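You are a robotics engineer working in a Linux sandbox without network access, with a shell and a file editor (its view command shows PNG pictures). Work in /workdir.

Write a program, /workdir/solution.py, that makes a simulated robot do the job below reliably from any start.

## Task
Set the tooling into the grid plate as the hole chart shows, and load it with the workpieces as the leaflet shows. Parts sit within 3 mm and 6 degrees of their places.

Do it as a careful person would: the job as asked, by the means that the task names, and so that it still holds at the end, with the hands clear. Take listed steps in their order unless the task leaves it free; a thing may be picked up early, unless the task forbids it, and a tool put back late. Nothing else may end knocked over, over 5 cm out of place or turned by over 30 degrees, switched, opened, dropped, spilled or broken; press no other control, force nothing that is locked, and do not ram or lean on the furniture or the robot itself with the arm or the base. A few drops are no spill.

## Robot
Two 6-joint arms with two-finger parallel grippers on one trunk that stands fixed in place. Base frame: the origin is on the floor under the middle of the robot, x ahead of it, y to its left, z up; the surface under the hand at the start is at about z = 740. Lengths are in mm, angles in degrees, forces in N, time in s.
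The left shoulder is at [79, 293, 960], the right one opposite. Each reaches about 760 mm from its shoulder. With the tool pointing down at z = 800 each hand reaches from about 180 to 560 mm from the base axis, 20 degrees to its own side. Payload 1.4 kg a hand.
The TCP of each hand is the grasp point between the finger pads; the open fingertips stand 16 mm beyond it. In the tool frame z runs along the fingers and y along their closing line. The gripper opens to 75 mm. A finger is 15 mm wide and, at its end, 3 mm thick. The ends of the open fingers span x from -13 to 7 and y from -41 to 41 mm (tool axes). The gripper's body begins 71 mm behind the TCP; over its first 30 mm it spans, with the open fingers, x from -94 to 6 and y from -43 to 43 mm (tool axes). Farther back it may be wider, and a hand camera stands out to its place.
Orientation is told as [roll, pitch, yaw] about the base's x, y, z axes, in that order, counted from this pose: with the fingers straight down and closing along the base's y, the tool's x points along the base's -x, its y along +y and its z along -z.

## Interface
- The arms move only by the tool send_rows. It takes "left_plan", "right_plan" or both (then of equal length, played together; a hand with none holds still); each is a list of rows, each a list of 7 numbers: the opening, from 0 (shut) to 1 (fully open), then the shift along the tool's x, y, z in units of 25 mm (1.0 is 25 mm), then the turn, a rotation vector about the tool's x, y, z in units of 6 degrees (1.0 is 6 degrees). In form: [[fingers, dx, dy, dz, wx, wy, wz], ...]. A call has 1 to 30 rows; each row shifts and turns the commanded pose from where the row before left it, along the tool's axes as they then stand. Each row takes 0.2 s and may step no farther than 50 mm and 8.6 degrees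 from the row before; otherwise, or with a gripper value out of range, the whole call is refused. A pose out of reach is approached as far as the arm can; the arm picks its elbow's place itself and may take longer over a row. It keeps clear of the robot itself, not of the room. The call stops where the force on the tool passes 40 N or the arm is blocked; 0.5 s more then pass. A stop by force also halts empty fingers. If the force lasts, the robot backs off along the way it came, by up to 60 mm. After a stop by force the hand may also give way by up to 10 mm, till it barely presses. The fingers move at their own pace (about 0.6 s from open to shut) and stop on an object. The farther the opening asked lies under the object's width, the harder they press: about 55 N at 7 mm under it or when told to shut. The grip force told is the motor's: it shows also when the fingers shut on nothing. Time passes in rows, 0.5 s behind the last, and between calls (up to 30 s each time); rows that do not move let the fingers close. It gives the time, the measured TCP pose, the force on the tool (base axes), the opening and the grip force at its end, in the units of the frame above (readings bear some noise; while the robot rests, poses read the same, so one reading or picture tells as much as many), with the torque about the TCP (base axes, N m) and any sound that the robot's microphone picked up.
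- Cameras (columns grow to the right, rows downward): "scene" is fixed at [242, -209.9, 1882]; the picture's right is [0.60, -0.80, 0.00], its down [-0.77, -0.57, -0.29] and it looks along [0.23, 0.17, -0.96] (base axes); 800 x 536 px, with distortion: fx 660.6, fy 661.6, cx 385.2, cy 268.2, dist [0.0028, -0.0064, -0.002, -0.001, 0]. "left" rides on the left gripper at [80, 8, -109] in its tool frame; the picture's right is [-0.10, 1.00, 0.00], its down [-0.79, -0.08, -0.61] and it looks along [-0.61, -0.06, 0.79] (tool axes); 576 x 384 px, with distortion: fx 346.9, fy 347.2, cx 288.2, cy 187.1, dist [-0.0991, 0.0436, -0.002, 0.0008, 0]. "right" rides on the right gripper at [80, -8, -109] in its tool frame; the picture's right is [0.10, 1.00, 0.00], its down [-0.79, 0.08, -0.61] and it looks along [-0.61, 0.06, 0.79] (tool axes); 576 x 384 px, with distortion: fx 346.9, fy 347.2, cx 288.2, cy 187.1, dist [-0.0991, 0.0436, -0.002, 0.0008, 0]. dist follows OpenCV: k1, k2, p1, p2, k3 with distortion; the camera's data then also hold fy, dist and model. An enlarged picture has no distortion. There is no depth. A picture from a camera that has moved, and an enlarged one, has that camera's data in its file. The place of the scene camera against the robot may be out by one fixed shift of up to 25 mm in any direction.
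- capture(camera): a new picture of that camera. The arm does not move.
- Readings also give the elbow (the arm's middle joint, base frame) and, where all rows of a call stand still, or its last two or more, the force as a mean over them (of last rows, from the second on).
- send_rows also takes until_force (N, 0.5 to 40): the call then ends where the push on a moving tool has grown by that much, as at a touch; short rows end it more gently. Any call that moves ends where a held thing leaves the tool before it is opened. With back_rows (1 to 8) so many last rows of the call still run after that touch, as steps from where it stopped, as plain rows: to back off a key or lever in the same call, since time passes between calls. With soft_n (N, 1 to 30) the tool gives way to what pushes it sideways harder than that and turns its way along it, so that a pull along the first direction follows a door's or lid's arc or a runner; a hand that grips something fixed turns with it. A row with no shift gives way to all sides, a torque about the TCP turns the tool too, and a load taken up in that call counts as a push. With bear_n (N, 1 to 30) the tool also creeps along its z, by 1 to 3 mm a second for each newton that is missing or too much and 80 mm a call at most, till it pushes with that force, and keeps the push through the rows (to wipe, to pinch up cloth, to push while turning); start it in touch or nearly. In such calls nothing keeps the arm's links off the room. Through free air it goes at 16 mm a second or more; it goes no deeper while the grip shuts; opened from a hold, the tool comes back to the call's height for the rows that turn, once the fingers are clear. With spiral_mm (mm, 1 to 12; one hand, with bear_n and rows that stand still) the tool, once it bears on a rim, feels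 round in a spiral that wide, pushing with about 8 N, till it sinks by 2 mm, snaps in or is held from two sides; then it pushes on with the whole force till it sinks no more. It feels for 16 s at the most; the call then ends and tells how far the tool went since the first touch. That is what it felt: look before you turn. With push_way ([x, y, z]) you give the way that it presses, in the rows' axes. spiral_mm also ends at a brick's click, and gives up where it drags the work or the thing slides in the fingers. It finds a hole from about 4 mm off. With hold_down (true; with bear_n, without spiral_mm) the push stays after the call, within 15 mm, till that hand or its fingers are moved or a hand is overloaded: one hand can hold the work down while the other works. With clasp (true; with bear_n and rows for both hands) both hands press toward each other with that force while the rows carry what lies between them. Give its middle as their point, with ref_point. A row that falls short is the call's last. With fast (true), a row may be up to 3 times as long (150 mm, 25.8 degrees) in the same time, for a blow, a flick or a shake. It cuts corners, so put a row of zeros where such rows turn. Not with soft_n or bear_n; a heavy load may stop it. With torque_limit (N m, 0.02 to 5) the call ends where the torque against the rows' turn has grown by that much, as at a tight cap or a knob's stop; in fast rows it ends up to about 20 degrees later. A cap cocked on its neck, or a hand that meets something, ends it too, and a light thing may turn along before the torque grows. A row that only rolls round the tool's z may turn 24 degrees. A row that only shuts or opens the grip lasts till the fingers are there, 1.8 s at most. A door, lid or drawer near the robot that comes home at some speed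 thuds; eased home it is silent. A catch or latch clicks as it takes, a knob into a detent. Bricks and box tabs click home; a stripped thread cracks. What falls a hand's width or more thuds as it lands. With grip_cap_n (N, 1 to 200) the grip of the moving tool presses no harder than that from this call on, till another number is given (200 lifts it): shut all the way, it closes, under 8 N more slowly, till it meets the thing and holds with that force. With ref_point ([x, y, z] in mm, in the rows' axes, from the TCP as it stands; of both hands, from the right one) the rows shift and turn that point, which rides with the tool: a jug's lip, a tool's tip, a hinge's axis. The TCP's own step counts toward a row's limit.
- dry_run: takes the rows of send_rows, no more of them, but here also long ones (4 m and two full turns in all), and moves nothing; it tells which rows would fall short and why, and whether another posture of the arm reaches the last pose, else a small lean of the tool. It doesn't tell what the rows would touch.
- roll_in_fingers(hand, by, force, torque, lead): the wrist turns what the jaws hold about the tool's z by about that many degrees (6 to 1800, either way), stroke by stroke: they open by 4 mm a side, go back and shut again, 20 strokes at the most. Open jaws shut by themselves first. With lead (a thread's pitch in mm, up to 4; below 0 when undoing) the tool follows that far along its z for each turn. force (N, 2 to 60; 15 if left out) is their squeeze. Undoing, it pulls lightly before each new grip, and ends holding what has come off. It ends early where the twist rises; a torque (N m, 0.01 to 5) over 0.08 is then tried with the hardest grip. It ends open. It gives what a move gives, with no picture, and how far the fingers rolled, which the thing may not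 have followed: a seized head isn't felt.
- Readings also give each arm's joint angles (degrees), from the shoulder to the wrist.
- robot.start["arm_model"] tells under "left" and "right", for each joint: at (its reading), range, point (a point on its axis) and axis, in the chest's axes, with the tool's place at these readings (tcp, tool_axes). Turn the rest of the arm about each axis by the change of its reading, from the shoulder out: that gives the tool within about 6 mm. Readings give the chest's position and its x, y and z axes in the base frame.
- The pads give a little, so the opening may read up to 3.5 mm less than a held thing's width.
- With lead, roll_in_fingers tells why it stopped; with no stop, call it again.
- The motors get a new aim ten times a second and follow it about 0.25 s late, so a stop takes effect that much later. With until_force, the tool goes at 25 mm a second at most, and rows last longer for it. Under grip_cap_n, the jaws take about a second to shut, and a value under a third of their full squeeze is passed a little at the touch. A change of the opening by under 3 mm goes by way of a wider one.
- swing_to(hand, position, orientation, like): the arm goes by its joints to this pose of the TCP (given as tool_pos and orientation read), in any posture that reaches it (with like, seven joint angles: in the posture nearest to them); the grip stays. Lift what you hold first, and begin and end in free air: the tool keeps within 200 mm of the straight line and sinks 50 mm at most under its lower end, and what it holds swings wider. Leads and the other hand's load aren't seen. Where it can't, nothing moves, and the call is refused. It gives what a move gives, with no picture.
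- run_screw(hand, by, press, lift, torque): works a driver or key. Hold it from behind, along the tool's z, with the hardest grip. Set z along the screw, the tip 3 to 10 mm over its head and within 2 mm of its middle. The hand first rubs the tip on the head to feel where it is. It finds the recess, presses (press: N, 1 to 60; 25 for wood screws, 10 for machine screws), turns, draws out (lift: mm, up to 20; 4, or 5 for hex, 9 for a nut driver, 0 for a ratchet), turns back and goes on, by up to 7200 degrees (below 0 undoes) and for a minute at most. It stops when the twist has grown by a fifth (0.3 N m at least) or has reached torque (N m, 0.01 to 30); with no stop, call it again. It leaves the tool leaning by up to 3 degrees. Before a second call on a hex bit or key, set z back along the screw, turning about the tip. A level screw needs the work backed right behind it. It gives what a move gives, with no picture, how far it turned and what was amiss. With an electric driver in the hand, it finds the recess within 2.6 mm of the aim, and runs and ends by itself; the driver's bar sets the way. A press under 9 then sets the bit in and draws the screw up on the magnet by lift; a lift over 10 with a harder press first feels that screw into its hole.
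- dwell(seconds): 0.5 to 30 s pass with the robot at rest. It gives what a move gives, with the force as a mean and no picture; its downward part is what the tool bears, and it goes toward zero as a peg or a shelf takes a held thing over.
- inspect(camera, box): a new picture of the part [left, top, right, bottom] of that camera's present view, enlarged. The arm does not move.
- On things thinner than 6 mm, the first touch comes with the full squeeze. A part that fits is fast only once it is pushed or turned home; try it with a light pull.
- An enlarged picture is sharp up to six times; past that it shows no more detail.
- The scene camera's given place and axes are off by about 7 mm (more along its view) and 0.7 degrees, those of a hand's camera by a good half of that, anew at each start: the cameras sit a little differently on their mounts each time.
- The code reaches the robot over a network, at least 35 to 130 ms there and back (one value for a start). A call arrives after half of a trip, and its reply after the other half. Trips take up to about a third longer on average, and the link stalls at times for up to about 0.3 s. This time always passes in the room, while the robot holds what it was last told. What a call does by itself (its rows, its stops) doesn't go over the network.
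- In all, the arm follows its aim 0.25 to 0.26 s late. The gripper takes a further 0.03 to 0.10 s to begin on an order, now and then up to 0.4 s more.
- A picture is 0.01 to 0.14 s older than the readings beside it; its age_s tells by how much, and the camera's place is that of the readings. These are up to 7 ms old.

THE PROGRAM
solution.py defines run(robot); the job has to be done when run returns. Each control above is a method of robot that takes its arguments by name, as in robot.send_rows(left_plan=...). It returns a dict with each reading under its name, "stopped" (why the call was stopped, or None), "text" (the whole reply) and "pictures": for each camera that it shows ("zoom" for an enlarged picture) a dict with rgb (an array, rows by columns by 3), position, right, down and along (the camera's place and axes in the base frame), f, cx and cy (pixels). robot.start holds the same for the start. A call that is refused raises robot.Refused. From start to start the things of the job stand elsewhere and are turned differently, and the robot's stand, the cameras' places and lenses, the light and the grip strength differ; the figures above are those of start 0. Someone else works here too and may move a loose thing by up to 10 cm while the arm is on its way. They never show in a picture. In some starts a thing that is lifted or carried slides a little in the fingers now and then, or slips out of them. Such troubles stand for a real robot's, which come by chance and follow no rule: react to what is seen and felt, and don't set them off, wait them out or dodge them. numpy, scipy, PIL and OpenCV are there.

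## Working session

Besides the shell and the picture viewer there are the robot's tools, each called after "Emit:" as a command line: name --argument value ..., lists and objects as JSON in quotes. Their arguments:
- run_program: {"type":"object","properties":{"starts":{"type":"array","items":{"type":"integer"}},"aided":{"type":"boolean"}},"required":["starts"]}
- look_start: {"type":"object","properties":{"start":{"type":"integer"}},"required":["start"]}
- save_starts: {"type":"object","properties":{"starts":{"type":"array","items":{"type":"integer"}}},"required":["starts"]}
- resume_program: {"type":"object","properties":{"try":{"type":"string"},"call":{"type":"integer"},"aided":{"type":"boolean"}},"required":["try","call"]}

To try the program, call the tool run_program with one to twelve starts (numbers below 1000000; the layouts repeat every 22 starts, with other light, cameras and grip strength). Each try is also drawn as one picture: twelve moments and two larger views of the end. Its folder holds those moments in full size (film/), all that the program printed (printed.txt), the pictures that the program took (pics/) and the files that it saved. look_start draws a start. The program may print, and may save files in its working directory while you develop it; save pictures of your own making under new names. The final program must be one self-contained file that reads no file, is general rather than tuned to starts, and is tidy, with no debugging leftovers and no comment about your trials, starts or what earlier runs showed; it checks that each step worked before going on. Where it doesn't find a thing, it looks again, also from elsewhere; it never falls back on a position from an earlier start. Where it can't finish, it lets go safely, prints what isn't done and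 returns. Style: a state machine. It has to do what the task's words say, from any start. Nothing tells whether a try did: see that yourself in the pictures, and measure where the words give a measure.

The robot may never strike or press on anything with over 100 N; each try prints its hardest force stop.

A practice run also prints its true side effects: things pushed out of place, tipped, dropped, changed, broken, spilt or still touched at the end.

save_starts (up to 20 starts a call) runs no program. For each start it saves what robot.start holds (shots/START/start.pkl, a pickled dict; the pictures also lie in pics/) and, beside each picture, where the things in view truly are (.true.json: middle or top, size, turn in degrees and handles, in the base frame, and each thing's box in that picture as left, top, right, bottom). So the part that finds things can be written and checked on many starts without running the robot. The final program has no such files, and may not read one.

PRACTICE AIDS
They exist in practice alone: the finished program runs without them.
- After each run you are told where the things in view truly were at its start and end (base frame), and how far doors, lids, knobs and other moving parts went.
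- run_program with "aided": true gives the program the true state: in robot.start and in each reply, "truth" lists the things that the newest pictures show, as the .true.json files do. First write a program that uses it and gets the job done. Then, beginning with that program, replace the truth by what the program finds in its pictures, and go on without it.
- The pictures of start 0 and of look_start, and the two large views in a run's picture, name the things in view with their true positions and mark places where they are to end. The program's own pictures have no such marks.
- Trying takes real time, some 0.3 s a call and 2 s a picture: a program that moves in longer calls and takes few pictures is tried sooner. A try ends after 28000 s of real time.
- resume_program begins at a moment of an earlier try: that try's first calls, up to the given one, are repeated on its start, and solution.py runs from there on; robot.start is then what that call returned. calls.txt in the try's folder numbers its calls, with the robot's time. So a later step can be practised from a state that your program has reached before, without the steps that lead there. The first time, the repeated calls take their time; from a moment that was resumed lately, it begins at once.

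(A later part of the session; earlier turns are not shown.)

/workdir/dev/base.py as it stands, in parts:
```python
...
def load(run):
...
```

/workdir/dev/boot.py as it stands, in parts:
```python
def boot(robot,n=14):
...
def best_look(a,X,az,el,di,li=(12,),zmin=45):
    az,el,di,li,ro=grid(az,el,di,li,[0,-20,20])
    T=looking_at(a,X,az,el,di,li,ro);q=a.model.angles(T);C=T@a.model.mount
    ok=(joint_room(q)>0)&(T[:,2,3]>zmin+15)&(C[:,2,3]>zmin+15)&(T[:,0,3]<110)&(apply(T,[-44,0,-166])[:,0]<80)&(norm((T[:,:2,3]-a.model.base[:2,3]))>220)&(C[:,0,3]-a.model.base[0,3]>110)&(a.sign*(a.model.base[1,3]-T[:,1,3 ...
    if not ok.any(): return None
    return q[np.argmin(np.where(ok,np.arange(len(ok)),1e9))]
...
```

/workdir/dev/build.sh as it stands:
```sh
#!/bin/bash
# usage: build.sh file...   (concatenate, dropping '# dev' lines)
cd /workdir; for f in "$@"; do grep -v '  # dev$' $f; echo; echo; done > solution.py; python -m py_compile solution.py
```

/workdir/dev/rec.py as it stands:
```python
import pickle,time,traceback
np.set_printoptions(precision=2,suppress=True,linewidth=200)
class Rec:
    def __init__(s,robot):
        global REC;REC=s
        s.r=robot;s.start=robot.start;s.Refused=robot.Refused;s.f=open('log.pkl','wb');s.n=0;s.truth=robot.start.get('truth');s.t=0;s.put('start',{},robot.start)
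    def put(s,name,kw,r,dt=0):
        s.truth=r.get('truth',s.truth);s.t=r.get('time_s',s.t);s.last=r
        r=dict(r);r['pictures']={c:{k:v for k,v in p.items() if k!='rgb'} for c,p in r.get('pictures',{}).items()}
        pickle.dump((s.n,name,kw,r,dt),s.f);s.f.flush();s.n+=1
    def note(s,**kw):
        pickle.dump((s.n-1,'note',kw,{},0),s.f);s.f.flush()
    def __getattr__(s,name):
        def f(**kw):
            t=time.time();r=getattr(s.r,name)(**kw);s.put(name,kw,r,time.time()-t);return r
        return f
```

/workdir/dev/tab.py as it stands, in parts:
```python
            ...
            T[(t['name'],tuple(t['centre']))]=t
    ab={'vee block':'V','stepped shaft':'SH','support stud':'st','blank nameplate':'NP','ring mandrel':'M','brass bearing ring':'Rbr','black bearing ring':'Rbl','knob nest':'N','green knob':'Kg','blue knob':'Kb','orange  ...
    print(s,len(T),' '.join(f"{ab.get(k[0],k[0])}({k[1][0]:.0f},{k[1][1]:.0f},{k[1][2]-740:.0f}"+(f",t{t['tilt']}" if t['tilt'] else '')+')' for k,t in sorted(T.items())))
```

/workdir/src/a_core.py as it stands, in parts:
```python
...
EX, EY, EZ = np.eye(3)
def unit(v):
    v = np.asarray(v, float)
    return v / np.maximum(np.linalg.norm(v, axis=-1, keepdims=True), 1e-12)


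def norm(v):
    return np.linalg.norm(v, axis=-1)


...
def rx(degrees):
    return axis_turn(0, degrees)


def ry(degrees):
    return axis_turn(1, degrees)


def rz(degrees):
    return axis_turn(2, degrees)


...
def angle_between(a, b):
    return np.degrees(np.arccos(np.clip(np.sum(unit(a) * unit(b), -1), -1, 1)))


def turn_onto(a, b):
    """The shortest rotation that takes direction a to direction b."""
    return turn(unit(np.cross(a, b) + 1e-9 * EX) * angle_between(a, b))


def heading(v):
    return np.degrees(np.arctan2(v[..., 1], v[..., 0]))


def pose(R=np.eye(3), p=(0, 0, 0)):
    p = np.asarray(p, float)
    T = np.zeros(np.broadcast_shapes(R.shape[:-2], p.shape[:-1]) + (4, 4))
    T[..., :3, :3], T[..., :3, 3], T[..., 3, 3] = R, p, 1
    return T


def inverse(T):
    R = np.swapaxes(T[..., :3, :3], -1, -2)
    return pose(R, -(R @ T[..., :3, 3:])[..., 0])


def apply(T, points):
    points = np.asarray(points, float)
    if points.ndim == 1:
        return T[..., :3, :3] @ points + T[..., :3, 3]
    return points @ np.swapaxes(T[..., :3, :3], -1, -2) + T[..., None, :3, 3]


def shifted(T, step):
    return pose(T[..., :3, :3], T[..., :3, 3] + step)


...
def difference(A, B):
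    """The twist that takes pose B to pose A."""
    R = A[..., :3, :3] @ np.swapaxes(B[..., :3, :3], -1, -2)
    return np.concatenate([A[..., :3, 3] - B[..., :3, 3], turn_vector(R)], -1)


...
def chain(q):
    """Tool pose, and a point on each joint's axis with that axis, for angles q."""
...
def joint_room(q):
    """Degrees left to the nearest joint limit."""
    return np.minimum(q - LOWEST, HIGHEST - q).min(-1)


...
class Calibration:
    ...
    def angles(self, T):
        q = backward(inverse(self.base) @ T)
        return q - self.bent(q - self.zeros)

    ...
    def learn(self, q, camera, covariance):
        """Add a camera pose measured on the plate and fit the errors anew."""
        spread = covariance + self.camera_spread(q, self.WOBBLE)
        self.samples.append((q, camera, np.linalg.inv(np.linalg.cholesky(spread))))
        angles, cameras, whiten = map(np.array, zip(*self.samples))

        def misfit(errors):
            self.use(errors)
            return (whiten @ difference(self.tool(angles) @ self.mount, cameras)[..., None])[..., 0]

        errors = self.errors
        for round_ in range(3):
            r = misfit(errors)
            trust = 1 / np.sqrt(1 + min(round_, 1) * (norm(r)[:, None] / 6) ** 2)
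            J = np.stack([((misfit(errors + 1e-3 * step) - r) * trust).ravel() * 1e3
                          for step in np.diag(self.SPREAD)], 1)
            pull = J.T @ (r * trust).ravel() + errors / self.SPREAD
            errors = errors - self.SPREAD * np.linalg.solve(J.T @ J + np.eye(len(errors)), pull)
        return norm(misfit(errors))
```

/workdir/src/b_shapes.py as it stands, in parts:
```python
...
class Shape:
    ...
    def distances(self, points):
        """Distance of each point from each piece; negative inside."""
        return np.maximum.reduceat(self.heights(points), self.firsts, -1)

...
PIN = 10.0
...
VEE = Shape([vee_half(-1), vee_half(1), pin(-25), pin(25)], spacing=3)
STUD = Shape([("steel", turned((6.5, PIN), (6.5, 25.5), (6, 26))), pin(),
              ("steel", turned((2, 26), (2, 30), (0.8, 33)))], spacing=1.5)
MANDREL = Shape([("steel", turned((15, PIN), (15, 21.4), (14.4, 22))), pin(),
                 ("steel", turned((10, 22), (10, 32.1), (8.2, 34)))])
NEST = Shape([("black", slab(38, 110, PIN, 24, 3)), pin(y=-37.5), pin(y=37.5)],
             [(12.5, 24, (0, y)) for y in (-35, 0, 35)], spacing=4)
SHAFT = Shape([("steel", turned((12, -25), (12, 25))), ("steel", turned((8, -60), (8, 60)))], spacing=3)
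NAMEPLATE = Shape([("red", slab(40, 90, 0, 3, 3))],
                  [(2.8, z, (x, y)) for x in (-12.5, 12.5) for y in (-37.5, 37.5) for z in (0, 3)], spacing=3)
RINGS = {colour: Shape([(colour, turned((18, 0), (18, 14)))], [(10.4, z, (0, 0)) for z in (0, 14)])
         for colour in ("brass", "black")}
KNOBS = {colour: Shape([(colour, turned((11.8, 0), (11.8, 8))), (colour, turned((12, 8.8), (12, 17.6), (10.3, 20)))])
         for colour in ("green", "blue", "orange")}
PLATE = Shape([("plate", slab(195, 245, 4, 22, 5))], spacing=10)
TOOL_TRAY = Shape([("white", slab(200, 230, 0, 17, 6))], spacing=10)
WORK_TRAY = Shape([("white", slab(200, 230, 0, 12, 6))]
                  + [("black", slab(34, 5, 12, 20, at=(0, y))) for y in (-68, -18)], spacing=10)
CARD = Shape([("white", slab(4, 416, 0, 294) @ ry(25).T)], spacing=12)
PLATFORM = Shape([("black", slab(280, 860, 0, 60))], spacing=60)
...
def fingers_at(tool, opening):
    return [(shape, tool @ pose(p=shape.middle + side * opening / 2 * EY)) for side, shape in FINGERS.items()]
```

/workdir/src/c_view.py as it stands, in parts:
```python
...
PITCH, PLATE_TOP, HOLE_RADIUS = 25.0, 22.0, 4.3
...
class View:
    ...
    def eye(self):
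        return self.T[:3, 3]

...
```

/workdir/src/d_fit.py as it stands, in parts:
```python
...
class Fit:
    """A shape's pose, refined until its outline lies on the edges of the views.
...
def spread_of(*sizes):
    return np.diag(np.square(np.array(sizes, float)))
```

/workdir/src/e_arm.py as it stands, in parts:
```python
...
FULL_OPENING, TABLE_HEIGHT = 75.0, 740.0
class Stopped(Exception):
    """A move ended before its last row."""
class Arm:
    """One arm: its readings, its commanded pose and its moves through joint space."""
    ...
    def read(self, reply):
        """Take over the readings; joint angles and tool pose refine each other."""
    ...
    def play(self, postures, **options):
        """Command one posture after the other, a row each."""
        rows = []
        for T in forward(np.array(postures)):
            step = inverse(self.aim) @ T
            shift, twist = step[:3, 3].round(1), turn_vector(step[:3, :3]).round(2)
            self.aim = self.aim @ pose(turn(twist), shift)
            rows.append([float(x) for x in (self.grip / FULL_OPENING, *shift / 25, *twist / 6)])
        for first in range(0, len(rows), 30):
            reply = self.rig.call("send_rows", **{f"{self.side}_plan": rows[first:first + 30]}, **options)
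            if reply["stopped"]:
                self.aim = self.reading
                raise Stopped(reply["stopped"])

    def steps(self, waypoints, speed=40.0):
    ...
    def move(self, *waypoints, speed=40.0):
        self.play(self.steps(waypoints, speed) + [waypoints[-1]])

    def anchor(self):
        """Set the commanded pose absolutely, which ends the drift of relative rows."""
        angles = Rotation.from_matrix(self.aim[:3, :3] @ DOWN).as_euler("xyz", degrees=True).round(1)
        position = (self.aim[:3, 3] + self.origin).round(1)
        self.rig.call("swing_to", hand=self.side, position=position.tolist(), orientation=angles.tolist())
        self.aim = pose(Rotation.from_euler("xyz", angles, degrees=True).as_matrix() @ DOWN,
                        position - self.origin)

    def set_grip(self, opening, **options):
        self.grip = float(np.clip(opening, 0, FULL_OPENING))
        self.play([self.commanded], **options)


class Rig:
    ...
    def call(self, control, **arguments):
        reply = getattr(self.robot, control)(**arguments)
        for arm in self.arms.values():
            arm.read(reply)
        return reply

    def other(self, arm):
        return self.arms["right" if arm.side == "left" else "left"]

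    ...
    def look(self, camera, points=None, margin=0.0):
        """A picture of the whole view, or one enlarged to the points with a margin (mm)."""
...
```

View /workdir/start0/pics/000_scene.png

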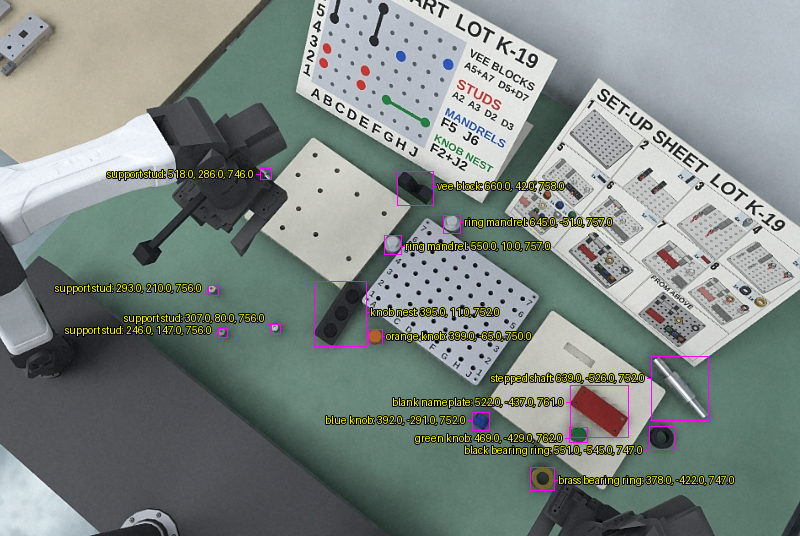

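```bash
cd /workdir && cat > src/f_space.py <<'E'
from d_fit import *  # dev
from e_arm import *  # dev
# ------------------------------------------------------------------- free space


def hand_balls():
    """Balls that fill a hand, as rows of x, y, z, radius and the finger's side (or 0)."""
    balls, levels = [], [-54, -30, -11, 16]
    for z in (14.6, 11, 7, 2, -4, -11, -19, -28, -38, -50):
        radius, back = np.interp(z, levels, [12.5, 7.5, 3.8, 1.4]), np.interp(z, levels, [-94, -48, -29.5, -5])
        count = 1 + int(np.ceil((6.8 - back - 2 * radius) / (5 + radius)))
        balls += [[x, side * radius, z, radius, side] for side in (-1, 1)
                  for x in np.linspace(back + 1.2 * radius, 6.8 - radius, count)]
    balls += [[x, y, -77, 15, 0] for x in (-82, -57, -31, -6) for y in (-30, 0, 30)]
    balls += [[-44, 0, z, 32, 0] for z in (-105, -140, -172)]
    balls += [[x, 0, -122, 9, 0] for x in (5, 25, 45, 65)]
    balls = np.array(balls + [[-85, 0, -95, 16, 0], [87, -8, -118, 19, 0], [87, 8, -118, 19, 0]], float)
    balls[:, 3] += 0.03 * norm(balls[:, :3] - 14 * EZ)
    return balls


HAND_BALLS = hand_balls()


def placed_balls(T, points, radius):
    points = apply(T, points)
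    return np.concatenate([points, np.broadcast_to(radius, points.shape[:-1])[..., None]], -1)


def hand_at(tool, opening):
    return placed_balls(tool, HAND_BALLS[:, :3] + HAND_BALLS[:, 4:] * opening / 2 * EY, HAND_BALLS[:, 3])


def links_at(arm, q):
    """Balls around the arm's links, from the wrist to the shoulder."""
    _, p, axes = chain(q + arm.model.zeros)
    shoulder, elbow, wrist, hand = (p[..., k, :] for k in range(1, 5))
    points = [hand + 62 * axes[..., 4, :], wrist + 35 * axes[..., 4, :], *np.linspace(wrist, elbow, 6),
              *np.linspace(elbow, shoulder, 6)[1:-1]]
    return placed_balls(arm.model.base, np.stack(points, -2), np.repeat([46, 55], [4, 8]))


def gaps_to(bodies, balls, cap):
    """Each ball's distance, up to cap, from the table and from the (shape, pose) bodies."""
    flat = np.ascontiguousarray(balls.reshape(-1, 4).T, np.float32)
    low, high = flat[:3] - flat[3], flat[:2] + flat[3]
    gaps = np.minimum(low[2], cap)
    for shape, T in bodies:
        corners = apply(T, shape.corners)
        first, last = (corners.min(0) - cap).tolist(), (corners.max(0) + cap).tolist()
        near = np.flatnonzero((low[2] < last[2]) & (low[0] < last[0]) & (low[1] < last[1])
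                              & (high[0] > first[0]) & (high[1] > first[1]))
        if len(near):
            local = (flat[:3, near].T - T[:3, 3]) @ T[:3, :3]
            gaps[near] = np.minimum(gaps[near], shape.distances(local).min(1) - flat[3, near])
    return gaps.reshape(balls.shape[:-1])


def gap_between(balls, others):
    """The least distance between two sets of balls."""
    a, b = balls[..., :3], np.swapaxes(others[..., :3], -1, -2)
    squares = (a * a).sum(-1, keepdims=True) - 2 * a @ b + (b * b).sum(-2, keepdims=True)
    return (np.sqrt(abs(squares)) - balls[..., 3:] - others[..., None, :, 3]).min((-1, -2))


def clearance(arm, q, opening, bodies, cap=25.0, load=None, other=None):
    """The room around an arm in postures q; load is a held (shape, pose in the hand)."""
    tool, links = arm.model.tool(q), links_at(arm, q)
    hand = hand_at(tool, opening)
    balls = [hand, links]
    if load is not None:
        points = load[0].edges[::len(load[0].edges) // 60, :3]
        balls.append(placed_balls(tool @ load[1], points, 1.0))
    balls = np.concatenate(balls, -2)
    room = gaps_to(bodies, balls, cap).min(-1)
    room = np.where(gap_between(hand[..., -3:, :], links) > 0, room, -1.0)
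    if other is not None:
        obstacle = np.vstack([hand_at(other.tool, other.opening)[::-2], links_at(other, other.q)])
        room = np.minimum(room, gap_between(balls, obstacle) - 12)
    return room


def route(arm, goal, bodies, load=None):
    """Waypoints that take the arm to the posture goal clear of everything, or None."""
    start = arm.commanded
    ends = arm.model.tool(np.array([start, goal]))

    def room(q):
        return clearance(arm, q, arm.opening, bodies, load=load, other=arm.rig.other(arm))

    def shortfall(a, b):
        line = np.linspace(a, b, int(3 + (abs(b - a) * [2, 2, 2, 1, 1, 1]).max() / 3))
        marks = HAND_BALLS[[0, -1], :3]
        gone = norm(apply(arm.model.tool(line), marks)[:, None] - apply(ends, marks)).min(-1)
        return (np.minimum((at_ends + 0.12 * gone).min(1), 20) - room(line)).max()

    def vias(q, T):
        above = arm.model.angles(shifted(T, np.outer([45, 100], EZ)))
        lifted = q - np.outer([0, 7, 16, 30], [0, 1, 0, 0, 0, 0])
        folded = [[q[0], *arm.parked[1:4], *q[4:] * share] for share in (1, 0)]
        options = np.vstack([lifted, above, folded, [q[0], 0, -10, -40, 0, 0]])
        return [via for via in options if (via == q).all() or joint_room(via) > -1]

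    def length(*postures):
        return sum((abs(b - a) * [1.5, 1.5, 1.2, 1, 1, 0.8]).max() for a, b in itertools.pairwise(postures))

    at_ends = np.minimum(room(np.array([start, goal])), 10) - 1.5
    first = [(via, shortfall(start, via)) for via in vias(start, ends[0])]
    last = [(via, shortfall(via, goal)) for via in vias(goal, ends[1])]
    for tolerance in (0, 7):
        pairs = [(a, b) for a, short_a in first for b, short_b in last if max(short_a, short_b) <= tolerance]
        for a, b in sorted(pairs, key=lambda pair: length(start, *pair, goal)):
            if shortfall(a, b) <= tolerance:
                return [q for before, q in itertools.pairwise([start, a, b, goal]) if (q != before).any()] or [goal]
    return None
E
cat > src/g_plan.py <<'E'
from f_space import *  # dev
# ------------------------------------------------------------ grasps and plans

# Where on the pads (tool frame) a part may be pinched, and what that costs.
PINCHES = [((-1, 0, 9), 0.0), ((-2.5, 0, 12.5), 1.5), ((3, 0, 12.5), 1.5)]
ROUND = rz(np.arange(0, 360, 15))
HALF_TURNS = rz(np.array([0, 180]))
HOVER = 32.0


def both_ways_up(symmetries):
    return np.concatenate([symmetries, rx(180) @ symmetries])


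class Kind:
    """A kind of part: its shape, its symmetries, how it can rest and how it can be held.

    Holds are (place, closing axis, width, cost) in the coordinates that the shape was given in.
    """

    def __init__(self, name, shape, symmetries, holds, rests, pinches=PINCHES):
        self.name, self.shape, self.symmetries, self.rests = name, shape, symmetries, rests
        self.round = len(symmetries) > 4
        grasps = []
        for (place, axis, width, cost), (pinch, extra) in itertools.product(holds, pinches):
            tools = (pose(turn_onto(EY, axis) @ ry(np.arange(0, 360, 6)), place - shape.middle)
                     @ pose(p=-np.array(pinch)))
            balls = hand_at(tools, width + 10)
            free = (shape.distances(balls[..., :3]).min(-1) > balls[..., 3]).all(-1)
            grasps += [(tool, width, cost + extra) for tool in tools[free]]
        self.grasps, self.widths, self.costs = map(np.array, zip(*grasps))

    def squared(self, T):
        """The same pose with a round part spun about its axis until its y is level."""
        axis = T[:3, 2]
        if not self.round or abs(axis[2]) > 0.995:
            return T
        y = unit(np.cross(EZ, axis))
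        return pose(np.column_stack([np.cross(y, axis), y, axis]), T[:3, 3])

    def nearest_twin(self, T, like):
        """Of the poses that look the same as T, the one turned least from like."""
        twins = T[:3, :3] @ self.symmetries
        R = twins[np.argmax(np.sum(twins * like[:3, :3], (1, 2)))]
        return pose(turn_onto(like[:3, 2], R[:, 2]) @ like[:3, :3] if self.round else R, T[:3, 3])


UPRIGHT, LYING = np.eye(3), ry(90)
KINDS = {kind.name: kind for kind in [
    Kind("vee block", VEE, HALF_TURNS,
         [((0, 0, 20.5), EY, 20, 0), ((-20, 0, 25), EY, 20, 0.8), ((20, 0, 25), EY, 20, 0.8),
          ((0, 0, 25), EX, 66, 1.5)], [UPRIGHT, rx(90)]),
    Kind("stud", STUD, ROUND, [((0, 0, 18.5), EY, 13, 0), ((0, 0, 21.5), EY, 13, 0.3)], [UPRIGHT, LYING]),
    Kind("mandrel", MANDREL, ROUND, [((0, 0, 17), EY, 30, 0), ((0, 0, 29.5), EY, 20, 1)], [UPRIGHT]),
    Kind("knob nest", NEST, HALF_TURNS,
         [((0, y, 19), EX, 38, abs(y) / 20) for y in (0, -20, 20, -40, 40)], [UPRIGHT, LYING]),
    Kind("shaft", SHAFT, both_ways_up(ROUND),
         [((0, 0, 0), EY, 24, 0), ((0, 0, 15), EY, 24, 1), ((0, 0, 48), EY, 16, 4)], [LYING]),
    Kind("nameplate", NAMEPLATE, HALF_TURNS,
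         [((0, y, 1.5), EX, 40, abs(y) / 20) for y in (0, -14, 14, -36, 36)], [UPRIGHT],
         PINCHES + [((0.7, 0, 14.8), 3.0)]),
    *[Kind(f"{colour} ring", shape, both_ways_up(ROUND), [((0, 0, 7), EY, 36, 0), ((0, 0, 11), EY, 36, 0.3)],
           [UPRIGHT]) for colour, shape in RINGS.items()],
    *[Kind(f"{colour} knob", shape, ROUND,
           [((0, 0, 10), EY, 24, 0), ((0, 0, 15.5), EY, 24, 0.3), ((0, 0, 10), EZ, 20, 1)], [UPRIGHT, LYING])
      for colour, shape in KNOBS.items()]]}


def open_for(width):
    return np.minimum(width + 11, FULL_OPENING)


def upward(tool):
    """The steepest way up that keeps to the plane of the fingers."""
    closing = tool[..., :3, 1]
    return unit(EZ - closing * closing[..., 2:])


class Station:
    """A pose of a part, with the cost for each arm of holding it there in each grasp.

    The costs are first reckoned from reach alone; check adds the surroundings.
    """

    def __init__(self, kind, T, arms, cost=0.0):
        self.kind, self.T, self.arms, self.cost, self.checked = kind, kind.squared(T), arms, cost, False
        twins = self.T @ pose(kind.symmetries)
        vertical = np.einsum("si,gij->sgj", twins[:, 2, :3], kind.grasps[:, :3, :3])
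        twin, grasp = np.nonzero((vertical[..., 2] < -0.4) & (abs(vertical[..., 1]) < 0.75))
        tools = twins[twin] @ kind.grasps[grasp]
        keep = apply(tools, HAND_BALLS[-1, :3])[:, 2] > HAND_BALLS[-1, 3]
        self.tools, self.grasp = tools[keep], grasp[keep]
        self.options = np.array([self.reach_cost(arm) for arm in arms])
        self.sum_up()

    def reach_cost(self, arm):
        q, above = (arm.model.angles(shifted(self.tools, lift * EZ)) for lift in (0, HOVER))
        room = np.minimum(joint_room(q), joint_room(above) + 2)
        cost = (np.maximum(-46 - q[:, 2], 0) / 10) ** 2 + np.maximum(8 - room, 0) / 8
        cost += norm(q[:, 4:] / [90, 200]) ** 2 + 8 * self.tools[:, 2, 1] ** 2 + 1 + self.tools[:, 2, 2]
        return np.where(room > 2, cost + self.kind.costs[self.grasp] / 2, np.inf)

    def sum_up(self):
        self.costs = np.full((len(self.arms), len(self.kind.grasps)), np.inf)
        for costs, options in zip(self.costs, self.options):
            np.minimum.at(costs, self.grasp, options)

    def check(self, bodies):
        widths = self.kind.widths[self.grasp]
        for (arm, options), width in itertools.product(zip(self.arms, self.options), set(widths)):
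            chosen = np.flatnonzero(np.isfinite(options) & (widths == width))
            if len(chosen):
                tools = self.tools[chosen]
                room = np.minimum(clearance(arm, arm.model.angles(tools), open_for(width), bodies, 4),
                                  gaps_to(bodies, hand_at(tools, width)[:, :60], 4).min(-1))
                options[chosen] += np.where(room > 0, (4 - room) ** 2 / 8, np.inf)
        self.checked = True
        self.sum_up()

    def tool(self, arm, grasp):
        options = np.where(self.grasp == grasp, self.options[self.arms.index(arm)], np.inf)
        return self.tools[np.argmin(options)]


def cheapest_legs(stations, bodies, most=4):
    """The cheapest way to carry a part from the first station to the last, or None.

    Each leg is (arm, grasp, from station, to station).
    """
    while True:
        costs = np.array([station.costs.ravel() for station in stations])
        stay = np.array([station.cost for station in stations])
        reached, ways = np.where(np.arange(len(stations)) == 0, 0, np.inf), [[]] * len(stations)
        for _ in range(most):
            picking = reached[:, None] + costs
            total = picking.min(0) + costs + stay[:, None]
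            holds = total.argmin(1)
            better = total.min(1) < reached
            ways = [ways[source] + [(hold, source, k)] if better[k] else ways[k]
                    for k, (hold, source) in enumerate(zip(holds, picking.argmin(0)[holds]))]
            reached = np.minimum(reached, total.min(1))
        if not ways[-1]:
            return None
        unchecked = {k for _, *ends in ways[-1] for k in ends if not stations[k].checked}
        for k in unchecked:
            stations[k].check(bodies)
        if not unchecked:
            count = len(stations[0].kind.grasps)
            stations[-1].total = reached[-1]
            return [(stations[0].arms[hold // count], hold % count, stations[a], stations[b])
                    for hold, a, b in ways[-1]]
E
sed -i 's/slab(4, 416, 0, 294)/slab(4, 428, 0, 305)/' src/b_shapes.py
python - <<'E'
import sys,time;sys.path[:0]=['src','dev']
t=time.time()
from g_plan import *
print(time.time()-t,len(HAND_BALLS))
for k in KINDS.values(): print(k.name,len(k.grasps),len(k.symmetries),len(k.shape.edges),len(k.shape.skin),len(k.shape.planes))
E
cat dev/e5.py; sed -n 1,46p dev/m2.py
```

```text
1.1564521789550781 110
vee block 720 2 366 280 82
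stud 360 24 648 177 126
mandrel 274 24 700 289 150
knob nest 795 2 438 267 86
shaft 483 48 1260 295 60
nameplate 1146 2 276 295 18
brass ring 360 48 370 300 30
black ring 360 48 370 300 30
green knob 540 24 392 260 88
blue knob 540 24 392 260 88
orange knob 540 24 392 260 88
def run(robot):
    rig=boot(robot);L,R=rig.arms['left'],rig.arms['right']
    for a in (L,R):
        for t in robot.start['truth']:
            X=apply(rig.F,t['centre'])
            if (t['centre'][1]>0)!=(a is L): continue
            v=rig.look('scene',X,45);REC.note(view=v.T,tag='part',t=t,X=X)
            az0=heading(X-a.model.base[:3,3])
            for az,el in ((az0+np.array([30,15,45,0]),[20,25,30]),(az0-np.array([40,25,55,10]),[50,45,40,60,35])):
                q=best_look(a,X,az,el,[180,210,240,280],li=(8,0))
                if q is None: print('no look',t['name']);continue
                hop(a,q);v=rig.look(a.side,X,max(t['size'])*.5+4);REC.note(view=v.T,tag='part',t=t,X=X)
        a.move(a.commanded-[0,14,0,0,0,0],a.parked)
    for y in (-330,0,330):
        v=rig.look('scene',[[x,y+d,0] for x in(-150,250) for d in(-200,200)]);REC.note(view=v.T,tag='wide')
    print(REC.t)
import sys;sys.path.insert(0,'/workdir/dev')
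from ld import *
def P(p,x=0,y=0): return "steel",turned((p.get('pr',2.8),0),(p.get('pR',4),p.get('pz',1.5)),(p.get('pR',4),p['pin']),at=(x,y))
M={
'vee':(dict(pin=10,pr=2.8,pz=1.5,pR=4,L=33,W=10,H=36,vx=14,vz=22),lambda p,c:Shape([("black",np.array([[s*x,y,z] for y in(-p['W'],p['W']) for x,z in((0,p['pin']),(p['L'],p['pin']),(p['L'],p['H']),(p['vx'],p['H']),(0,p['vz']))],float)) for s in(-1,1)]+[P(p,-25),P(p,25)],spacing=3)),
'stud':(dict(pin=10,pr=2.8,pz=1.5,pR=4,R=6.5,z1=25.5,r2=6,z2=26,tr=2,tz=30,tt=.8,H=33),lambda p,c:Shape([("steel",turned((p['R'],p['pin']),(p['R'],p['z1']),(p['r2'],p['z2']))),P(p),("steel",turned((p['tr'],p['z2']),(p['tr'],p['tz']),(p['tt'],p['H'])))],spacing=1.5)),
'mandrel':(dict(pin=10,R=15,z1=21.2,r2=14.2,z2=22,tr=10,tz=32,tt=8,H=34),lambda p,c:Shape([("steel",turned((p['R'],p['pin']),(p['R'],p['z1']),(p['r2'],p['z2']))),P(p),("steel",turned((p['tr'],p['z2']),(p['tr'],p['tz']),(p['tt'],p['H'])))])),
'nest':(dict(pin=10,W=38,L=110,r=3,pr_=12.5,py=35),lambda p,c:Shape([("black",slab(p['W'],p['L'],p['pin'],24,p['r'])),P(p,0,-37.5),P(p,0,37.5)],[(p['pr_'],24,(0,y)) for y in(-p['py'],0,p['py'])],spacing=4)),
'shaft':(dict(R=12,l=25,r=8,L=60),lambda p,c:Shape([("steel",turned((p['R'],-p['l']),(p['R'],p['l']))),("steel",turned((p['r'],-p['L']),(p['r'],p['L'])))],spacing=3)),
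'blank':(dict(W=40,L=90,H=3,r=3,h=2.8),lambda p,c:Shape([("red",slab(p['W'],p['L'],0,p['H'],p['r']))],[(p['h'],z,(x,y)) for x in(-12.5,12.5) for y in(-37.5,37.5) for z in(0,p['H'])],spacing=3)),
'bearing':(dict(R=18,H=14,r=10.4),lambda p,c:Shape([(c,turned((p['R'],0),(p['R'],p['H'])))],[(p['r'],z,(0,0)) for z in(0,p['H'])])),
'n knob':(dict(r0=11.8,z0=7.8,R=12,z1=9,z2=18,r2=10.3,H=20),lambda p,c:Shape([(c,turned((p['r0'],0),(p['r0'],p['z0']))),(c,turned((p['R'],p['z1']),(p['R'],p['z2']),(p['r2'],p['H'])))])),
}
M['e knob']=M['n knob']
G={}
for run in('0','3','20'):
    for v in views('runs/009_start'+run,('part',)): v.doubt=2;G.setdefault((run,str(v.note['t']['centre'])),[]).append(v)
ims=[]
for key in sys.argv[1].split(','):
    p,mk=M[key];s=mk(p,'x');fits=[]
    for (run,_),g in G.items():
        t=g[0].note['t'];X=g[0].note['X']
        if key not in t['name']: continue
        best=None;tl=t.get('tilt',0)
        for yaw in (np.arange(0,360,20) if key in('vee','nest','shaft','blank') or tl>3 else [0]):
          for d in ([0,0,0],[5,0,0],[-5,0,0],[0,6,0],[0,-6,0]):
            f=Fit(s,pose(rz(yaw)@(ry(90) if key=='shaft' else ry(tl) if key=='nest' else rx(tl)),X+d),spread_of(10,10,2,2,2,20),g,reaches=(10,6,3,1.5,1))
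            if best is None or f.support>best.support: best=f
        print(run,t['name'],best.T[:3,3]-X,'%.2f'%best.support,np.ravel(list(best.shifts.values())))
        if best.support>.4 : fits.append(best)
    # bake shifts into the views
    for f in fits:
        for e in f.edges: e.view.middle=e.view.middle+f.shifts[e.view]/e.grain
    def score(p):
        s=mk(p,'x');F=[Fit(s,f.T,spread_of(1,1,1,1,1,1),[e.view for e in f.edges],reaches=(1.5,1,1)) for f in fits];return np.mean([f.support for f in F]),F
    b,F=score(p)
    for st in(.5,.25,.12):
        for k in p:
            for sg in(1,-1):
                while 1:
                    q=dict(p);q[k]+=sg*st;c,F2=score(q)
                    if c>b+.0005: b,p,F=c,q,F2
                    else: break
    print(key,'%.3f'%b,{k:round(v,2) for k,v in p.items()})
    F.sort(key=lambda f:-f.support);ims+=show(F[0])[-2:]+show(F[1])[-1:]
mont(ims,3,(576,384),out=sys.argv[2])
```

```bash
cd /workdir && python - <<'E'
import re
s=open('src/e_arm.py').read()
s=s.replace('''            if reply["stopped"]:
                self.aim = self.reading
                raise Stopped(reply["stopped"])
''','''            if reply["stopped"] or "out of reach" in reply["text"]:
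                self.aim = self.reading
                raise Stopped(reply["stopped"] or "out of reach")
''')
open('src/e_arm.py','w').write(s)
E
cat > dev/e8.py <<'E'
def hole(name): return np.array([(int(name[1])-4)*25.,(4-'ABCDEFGHJ'.index(name[0]))*25.,PLATE_TOP])
def seated(kind,*holes): return pose(p=np.mean([hole(h) for h in holes],0)+(KINDS[kind].shape.middle[2]-PIN)*EZ)
def kind_of(n): return KINDS[{'support stud':'stud','ring mandrel':'mandrel','stepped shaft':'shaft','blank nameplate':'nameplate'}.get(n,n.replace(' bearing',''))]
def run(robot):
    rig=boot(robot,12);arms=list(rig.arms.values());B=abs(Arm.FRICTION)
    F=rig.F;fy=heading(F[:3,0])
    fixed=[(PLATE,pose(p=PLATE.middle)),(TOOL_TRAY,pose(p=TOOL_TRAY.middle+272*EY)),(WORK_TRAY,pose(p=WORK_TRAY.middle-272*EY)),(PLATFORM,F@pose(p=[30,0,863]))]+[(CARD,pose(p=CARD.middle+[150,y,0])) for y in(-230,230)]
    parts=[]
    for t in REC.truth:
        k=kind_of(t['name']);R=rz(fy+t['yaw']+(90 if k.name!='shaft' else 0))@k.rests[0]
        parts.append(dict(k=k,T=pose(R,apply(F,t['centre'])),ok=t.get('tilt',0)<2 or k.name=='shaft',done=False))
    def bodies(p=None): return fixed+[(o['k'].shape,o['T']) for o in parts if o is not p]
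    def go(a,q,p=None,load=None):
        w=route(a,q,bodies(p),load)
        if w is None: print('no route');w=[a.commanded-[0,15,0,0,0,0],q-[0,15,0,0,0,0],q]
        a.move(*w)
    def measure(p):
        a=arms[0] if norm(p['T'][:2,3]-arms[0].model.base[:2,3])<norm(p['T'][:2,3]-arms[1].model.base[:2,3]) else arms[1]
        o=rig.other(a)
        if abs(o.commanded-o.parked).max()>3: go(o,o.parked)
        X=p['T'][:3,3];az0=heading(X-a.model.base[:3,3]);V=[];a.grip=75
        for az,el in ((az0+np.array([30,15,45,0]),[35,45,55,65]),(az0-np.array([40,25,55,10]),[50,45,40,60,35,70])):
            q=best_look(a,X,az,el,[180,210,240,280],li=(8,0))
            if q is None: continue
            go(a,q);v=rig.look(a.side,X,p['k'].shape.radius+12);v.doubt=.7;REC.note(view=v.T,tag='part',X=X,k=p['k'].name);V.append(v)
        f=max((Fit(p['k'].shape,shifted(p['T'],[x,y,0]),spread_of(8,8,1,.3,.3,5),V,bodies(p)[6:],reaches=(8,4,2,1)) for x in(-6,0,6) for y in(-6,0,6)),key=lambda f:f.support)
        print(' measured',p['k'].name,f.T[:3,3],f.T[:3,3]-X,'%.2f'%f.support);p['T']=f.T
    def settle(a,T,pt,tol,n,bias):
        q=a.model.angles(T);s=np.sign(a.model.angles(shifted(T,-EZ))-q+[1e-3,0,0,0,1e-3,1e-3])
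        for it in range(n):
            a.play([q+bias-s*B*2]*2+list(np.linspace(q+bias,q+bias+s*B*.6,3))+[q+bias+s*B*.6])
            E=apply(a.tool,pt)-apply(T,pt);bias+=(.8 if it==0 else .5)*(q-a.q-a.slack)
            if norm(E[:2])<tol and abs(E[2])<2.5: break
        return it,E
    def lower(a,d,n=None):
        T=a.tool;path=a.model.angles(shifted(T,-EZ*np.linspace(0,d,(n or int(abs(d)/3))+2)[:,None]));P=list(a.commanded+path[1:]-path[0]);a.play(P+P[-1:])
    jobs=[('vee block',seated('vee block','A5','A7'),10),('vee block',seated('vee block','D5','D7'),10)]+[('stud',seated('stud',h),10) for h in('A3','D3','A2','D2')]+[('mandrel',seated('mandrel',h),10) for h in('F5','J6')]+[('knob nest',seated('knob nest','F2','J2'),10)]
    jobs+=[('shaft',pose(rx(90),[50,62.5,12+22+8*2**.5]),6),('nameplate',pose(p=[-37.5,62.5,12+26+1.5]),7),('brass ring',pose(p=hole('F5')+19*EZ),12),('black ring',pose(p=hole('J6')+19*EZ),12)]+[(c+' knob',pose(p=[-50,y,36-8+10]),8) for c,y in(('green',-27.5),('blue',-62.5),('orange',-97.5))]
    needs={9:[0,1],10:[2,3,4,5],11:[6],12:[7],13:[8],14:[8],15:[8]};done=set()
    for j,(name,G,depth) in enumerate(jobs):
      if not set(needs.get(j,[]))<=done: continue
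      try:
        k=KINDS[name];t0=time.process_time()
        def plan(p): return cheapest_legs([Station(k,p['T'],arms),Station(k,shifted(G,3*EZ),arms)],bodies(p))
        p=next((p for p in parts if p['k'] is k and p['ok'] and not p['done'] and plan(p)),None)
        print('JOB',name,G[:3,3],'plan %.1f'%(time.process_time()-t0),'t',round(REC.t),'call',REC.n)
        if p is None: continue
        measure(p);L=plan(p);p['done']=True
        if not L: print('no plan');continue
        a,g,s0,s1=L[0];T0,T1=s0.tool(a,g),s1.tool(a,g);w=k.widths[g];o=rig.other(a)
        print(' ',a.side,'tilt',angle_between(T0[:3,2],-EZ).round(),'q',a.model.angles(T0).round(),a.model.angles(T1).round(),'cost %.1f'%s1.total,k.costs[g])
        if abs(o.commanded-o.parked).max()>3: go(o,o.parked)
        a.grip=float(open_for(w));go(a,a.model.angles(shifted(T0,upward(T0)*HOVER)));a.anchor()
        pt=np.array([0,0,9.]);it,E=settle(a,shifted(T0,upward(T0)*22),pt,1,3,np.zeros(6))
        for _ in range(4):
            E=apply(a.tool,pt)-apply(T0,pt)
            if E[2]<1: break
            lower(a,E[2]-(3 if E[2]>10 else 0))
        print('  at grasp',it,apply(a.tool,pt)-apply(T0,pt),a.force)
        v=rig.look(a.side,p['T'][:3,3],k.shape.radius+8);REC.note(view=v.T,tag='pre',T=p['T'],k=name,tool=a.tool,op=a.opening)
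        H=inverse(a.tool)@p['T'];a.set_grip(0);print('  opening',a.opening,w,REC.last[a.side+'_gripper_force'])
        a.move(a.model.angles(shifted(T0,EZ*HOVER)),speed=8)
        Hn=k.nearest_twin(inverse(k.grasps[g]),H);Hn[[0,2],3]=H[[0,2],3];H=Hn
        go(a,a.model.angles(shifted(T1,EZ*HOVER)),p,(k.shape,H));a.anchor();a.move(a.model.angles(shifted(T1,EZ*(depth+10))),speed=8)
        v=rig.look(a.side,(a.tool@H)[:3,3]-8*EZ,k.shape.radius+14);v.doubt=.05;v.own_hand=fingers_at(a.tool,w+.6);REC.note(view=v.T,tag='held',T=a.tool@H,k=name,tool=a.tool,op=a.opening)
        R6=np.kron(np.eye(2),a.tool[:3,:3]);f=Fit(k.shape,a.tool@H,R6@spread_of(2,1,2,.5,3,.5)@R6.T,[v],reaches=(4,2,1))
        H2=inverse(a.tool)@f.T;print('  in hand',difference(H2,H),'%.2f'%f.support,np.sqrt(np.diag(f.spread)),a.opening);H=H2
        Gt=k.nearest_twin(G,T1@H);T=Gt@inverse(H);pt=apply(inverse(T),Gt[:3,3]-EZ*(k.shape.half[2] if name!='shaft' else 0));bias=np.zeros(6)
        for peck,off in enumerate([(0,0),(0,0),(1.5,0),(-1.5,0),(0,1.5),(0,-1.5),(2.5,0),(-2.5,0)]):
            it,E=settle(a,shifted(T,[*off,depth+5]),pt,.7,4,bias);E0=apply(a.tool,pt)-apply(T,pt)
            lower(a,E0[2]+1);E=apply(a.tool,pt)-apply(T,pt);print('  peck',it,E0,'->',E,a.force,REC.n)
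            if E[2]<depth-4: break
            if peck==0 and j%2==0:
                r=rig.call('send_rows',**{a.side+'_plan':[[0,0,0,0,0,0,0]]*3},bear_n=4,spiral_mm=4);E=apply(a.tool,pt)-apply(T,pt)
                print('  spiral',E,a.force,[l for l in r['text'].split('\n') if not l.startswith(('left_','right_','chest'))])
                if E[2]<depth-4: break
                lower(a,-25);a.anchor()
            else: lower(a,-12,1)
        else: print('  FAILED')
        done.add(j);a.set_grip(open_for(w));lower(a,-HOVER-10,5);p['T']=G
        v=rig.look(a.side,G[:3,3],k.shape.radius+14);REC.note(view=v.T,tag='after',T=G,k=name,tool=a.tool,op=a.opening)
      except Stopped as e:
        print('STOP',e);a.set_grip(75);a.move(a.commanded-[0,15,0,0,0,0]);a.anchor()
    for a in arms: go(a,a.parked)
E
dev/build.sh src/[a-g]_*.py dev/rec.py dev/boot.py dev/e8.py; python - <<'E'
import json,glob
for s in range(22):
    t=json.load(open(f'/workdir/shots/{s}/pics/000_scene.true.json'));t=t if isinstance(t,list) else t.get('things',t)
    print(s,len(t),sum(x.get('tilt',0)>2 and 'shaft' not in x['name'] for x in t),end='; ')
E
```

```text
0 16 3; 1 16 2; 2 16 1; 3 16 2; 4 16 1; 5 16 0; 6 16 4; 7 16 1; 8 16 2; 9 16 2; 10 16 0; 11 16 1; 12 16 1; 13 16 2; 14 16 1; 15 16 2; 16 16 2; 17 16 2; 18 16 1; 19 16 1; 20 16 1; 21 16 3; 
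```

Emit:
run_program --starts '[10,12]' --aided true

```text
start 10: the program crashed; ended at 483 s after 232 calls; force stops 0; side effects: none; picture: runs/012_start10/film.png
truly, at the start (base frame, mm): vee block middle [470.0, 338.0, 758.0], turned 21.0 degrees; vee block middle [667.0, 15.0, 758.0], turned -172.0 degrees; stepped shaft middle [330.0, -358.0, 752.0], turned -146.0 degrees; support stud middle [335.0, 60.0, 756.0], turned 112.0 degrees; support stud middle [401.0, -35.0, 756.0], turned 174.0 degrees; support stud middle [627.0, 3.0, 756.0], turned -11.0 degrees; support stud middle [417.0, 298.0, 756.0], turned -64.0 degrees; blank nameplate middle [530.0, -442.0, 761.0], turned -90.0 degrees; ring mandrel middle [653.0, 232.0, 757.0], turned -132.0 degrees; brass bearing ring middle [405.0, -485.0, 747.0], turned 148.0 degrees; ring mandrel middle [297.0, -113.0, 757.0], turned 82.0 degrees; black bearing ring middle [379.0, -85.0, 747.0], turned -37.0 degrees; knob nest middle [250.0, 43.0, 752.0], turned -81.0 degrees; green knob middle [655.0, -369.0, 750.0], turned 49.0 degrees; blue knob middle [588.0, -529.0, 750.0], turned 53.0 degrees; orange knob middle [653.0, -561.0, 750.0], turned 143.0 degrees
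truly, at the end (base frame, mm): vee block middle [580.0, -30.0, 770.0], turned 90.0 degrees; vee block middle [667.0, 15.0, 758.0], turned -172.0 degrees; stepped shaft middle [330.0, -358.0, 752.0], turned -146.0 degrees; support stud middle [627.0, 3.0, 756.0], turned -11.0 degrees; blank nameplate middle [530.0, -442.0, 761.0], turned -90.0 degrees; ring mandrel middle [573.0, -189.0, 779.0], turned -149.0 degrees; brass bearing ring middle [405.0, -485.0, 747.0], turned 148.0 degrees; ring mandrel middle [297.0, -113.0, 757.0], turned 82.0 degrees; black bearing ring middle [379.0, -85.0, 747.0], turned -37.0 degrees; knob nest middle [250.0, 43.0, 752.0], turned -81.0 degrees; green knob middle [655.0, -369.0, 750.0], turned 49.0 degrees; blue knob middle [588.0, -529.0, 750.0], turned 53.0 degrees; orange knob middle [653.0, -561.0, 750.0], turned 143.0 degrees; workpiece holder middle [530.0, -402.0, 750.0], turned -90.0 degrees; leaflet middle [800.0, -330.0, 873.0], turned -94.0 degrees; tooling holder middle [530.0, 142.0, 748.0], turned -90.0 degrees
iral [ 1.19 -3.22  8.59] [-3.   5.6  3.5] ['time_s: 404.0', "left joints allow a turn about the tool's z of: [10.0, -40.0]", 'the left tool went since the first touch: [-0.7, -1.2, 0.0]']
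  peck 3 [-1.22 -0.11 12.94] -> [-1.62  0.47  2.37] [-1.9  1.4  0.3] 203
JOB stud [-50.   25.   28.5] plan 0.1 t 420 call 206
JOB mandrel [ 25. -25.  29.] plan 0.1 t 420 call 206
 measured mandrel [123.25 362.13  18.67] [-2.37  9.15  1.67] 0.81
  left tilt 48.0 q [ -2.  56.  -8. -95. -19. -16.] [-42.  71. -41. -79.  -4.  -0.] cost 2.2 1.5
  at grasp 2 [-2.23  0.44 -3.04] [0.  0.1 1.2]
  opening 28.4 30 50.6
  in hand [ 0.34 -0.2   0.78  0.03 -0.64 -0.14] 0.73 [0.15 0.16 0.06 0.14 0.14 0.49] 28.4
  peck 3 [-1.96  2.48 10.49] -> [-0.24  0.93  9.73] [-1.3  1.2  1.9] 229
  spiral [ 19.52 -38.03   9.73] [-0.4  0.   3.8] ['time_s: 479.5', 'left hand out of reach, approached as far as the arm can: row 3 (row 3: the arm is stretched; short by 0.0 mm and 0.0 degrees)', "left joints allow a turn about the tool's z of: [120.0, 0.0]", 'the left tool went since the first touch: [15.7, -32.0, 0.3]']
STOP out of reach
Traceback (most recent call last):
  File "solution.py", line 1197, in run
    lower(a,-25);a.anchor()
    ~~~~~^^^^^^^
  File "solution.py", line 1156, in lower
    T=a.tool;path=a.model.angles(shifted(T,-EZ*np.linspace(0,d,(n or int(abs(d)/3))+2)[:,None]));P=list(a.commanded+path[1:]-path[0]);a.play(P+P[-1:])
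                                                                                                                                      ~~~~~~^^^^^^^^^^
  File "solution.py", line 712, in play
    raise Stopped(reply["stopped"] or "out of reach")
<run_path>.Stopped: out of reach

During handling of the above exception, another exception occurred:

Traceback (most recent call last):
  File "solution.py", line 1203, in run
    print('STOP',e);a.set_grip(75);a.move(a.commanded-[0,15,0,0,0,0]);a.anchor()
                                   ~~~~~~^^^^^^^^^^^^^^^^^^^^^^^^^^^^
  File "solution.py", line 726, in move
    self.play(self.steps(waypoints, speed) + [waypoints[-1]])
    ~~~~~~~~~^^^^^^^^^^^^^^^^^^^^^^^^^^^^^^^^^^^^^^^^^^^^^^^^
  File "solution.py", line 712, in play
    raise Stopped(reply["stopped"] or "out of reach")
<run_path>.Stopped: out of reach

start 12: the program crashed; ended at 989 s after 515 calls; force stops 0; side effects: fx shaft is still touched; picture: runs/012_start12/film.png
truly, at the start (base frame, mm): vee block middle [660.0, 343.0, 758.0], turned 153.0 degrees; vee block middle [602.0, 540.0, 758.0], turned 36.0 degrees; stepped shaft middle [481.0, -364.0, 752.0], turned -12.0 degrees; support stud middle [305.0, 345.0, 756.0], turned -58.0 degrees; support stud middle [652.0, 163.0, 756.0], turned 169.0 degrees; support stud middle [507.0, 495.0, 756.0], turned -42.0 degrees; support stud middle [444.0, 202.0, 756.0], turned 87.0 degrees; blank nameplate middle [555.0, -223.0, 761.0], turned -83.0 degrees; ring mandrel middle [528.0, 554.0, 757.0], turned -45.0 degrees; brass bearing ring middle [654.0, -222.0, 759.0], turned 156.0 degrees; ring mandrel middle [375.0, 202.0, 757.0], turned 167.0 degrees; black bearing ring middle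 [459.0, -70.0, 758.0], turned -2.0 degrees; knob nest middle [353.0, 72.0, 752.0], turned 58.0 degrees; green knob middle [372.0, -79.0, 750.0], turned 131.0 degrees; blue knob middle [632.0, -168.0, 762.0], turned -139.0 degrees; orange knob middle [401.0, -193.0, 750.0], turned -10.0 degrees
truly, at the end (base frame, mm): vee block middle [579.0, 208.0, 758.0], turned -91.0 degrees; vee block middle [612.0, 539.0, 750.0], turned 144.0 degrees; stepped shaft middle [570.0, 124.0, 779.0], turned 90.0 degrees; support stud middle [505.0, 170.0, 768.0], turned -61.0 degrees; support stud middle [673.0, 173.0, 747.0], turned 114.0 degrees; support stud middle [461.0, 183.0, 769.0], turned -120.0 degrees; support stud middle [477.0, 93.0, 778.0], turned -1.0 degrees; blank nameplate middle [555.0, -223.0, 761.0], turned -83.0 degrees; ring mandrel middle [597.0, 591.0, 756.0], turned 134.0 degrees; brass bearing ring middle [654.0, -222.0, 759.0], turned 156.0 degrees; ring mandrel middle [580.0, -30.0, 769.0], turned 131.0 degrees; black bearing ring middle [459.0, -70.0, 758.0], turned -2.0 degrees; knob nest middle [480.0, 7.0, 764.0], turned 90.0 degrees; green knob middle [372.0, -79.0, 750.0], turned 131.0 degrees; blue knob middle [632.0, -168.0, 762.0], turned -139.0 degrees; orange knob middle [401.0, -193.0, 750.0], turned -10.0 degrees
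 -0.1 ] 0.79 [0.09 0.16 0.18 0.15 0.33 0.09] 37.4
  peck 3 [ 1.74  2.07 18.27] -> [1.25 0.25 9.22] [-1.  -1.1  6.3] 455
  spiral [ 1.27 -0.21  9.55] [-3.  -1.9  4.8] ['time_s: 889.5', "right joints allow a turn about the tool's z of: [170.0, -60.0]", 'the right tool went since the first touch: [-0.6, -0.4, 0.8]']
  peck 3 [ 0.26 -0.73 13.7 ] -> [-0.38 -1.19  9.86] [1.3 0.2 5.6] 463
  peck 2 [ 1.47  0.22 16.43] -> [1.8  0.35 9.87] [2.9 0.6 6.2] 468
  peck 3 [-0.59 -0.02 13.32] -> [0.63 1.69 9.79] [2.8 2.4 5.3] 474
  peck 0 [ 0.3   1.53 16.03] -> [1.12 2.05 9.73] [2.6 1.3 4.9] 477
  peck 3 [ 1.27  0.6  16.15] -> [ 0.68 -0.32  9.87] [3.3 2.7 6.1] 483
  peck 3 [-0.04 -3.83 11.44] -> [ 1.07 -2.97 10.16] [-2.8 -1.8  3.5] 489
  peck 3 [-1.93  0.27 16.73] -> [-1.47  1.22  2.2 ] [-0.2 -0.5  0.4] 495
JOB shaft [50.   62.5  45.31] plan 0.1 t 962 call 498
 measured shaft [ -48.71 -434.72   11.87] [ -7.06 -12.58  -0.13] 0.68
  right tilt 36.0 q [  -8.   32.   35. -105.   -2.   -3.] [ 40.  70. -42. -75.  12.  55.] cost 3.3 0.0
  at grasp 0 [-2.06  0.71 -0.91] [ 0.  -0.1  0.8]
  opening 23.4 24 55.5
  in hand [-1.1   0.83  0.03 -0.21 -0.32 -0.26] 0.69 [0.09 0.36 0.16 0.13 0.5  0.1 ] 23.4
Traceback (most recent call last):
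  File "solution.py", line 1190, in run
    it,E=settle(a,shifted(T,[*off,depth+5]),pt,.7,4,bias);E0=apply(a.tool,pt)-apply(T,pt)
         ~~~~~~^^^^^^^^^^^^^^^^^^^^^^^^^^^^^^^^^^^^^^^^^^
  File "solution.py", line 1151, in settle
    a.play([q+bias-s*B*2]*2+list(np.linspace(q+bias,q+bias+s*B*.6,3))+[q+bias+s*B*.6])
    ~~~~~~^^^^^^^^^^^^^^^^^^^^^^^^^^^^^^^^^^^^^^^^^^^^^^^^^^^^^^^^^^^^^^^^^^^^^^^^^^^^
  File "solution.py", line 709, in play
    reply = self.rig.call("send_rows", **{f"{self.side}_plan": rows[first:first + 30]}, **options)
  File "solution.py", line 750, in call
    reply = getattr(self.robot, control)(**arguments)
  File "solution.py", line 1075, in f
    t=time.time();r=getattr(s.r,name)(**kw);s.put(name,kw,r,time.time()-t);return r
                    ~~~~~~~~~~~~~~~~~^^^^^^
Refused: row 1 steps farther than a row can; nothing moved
```

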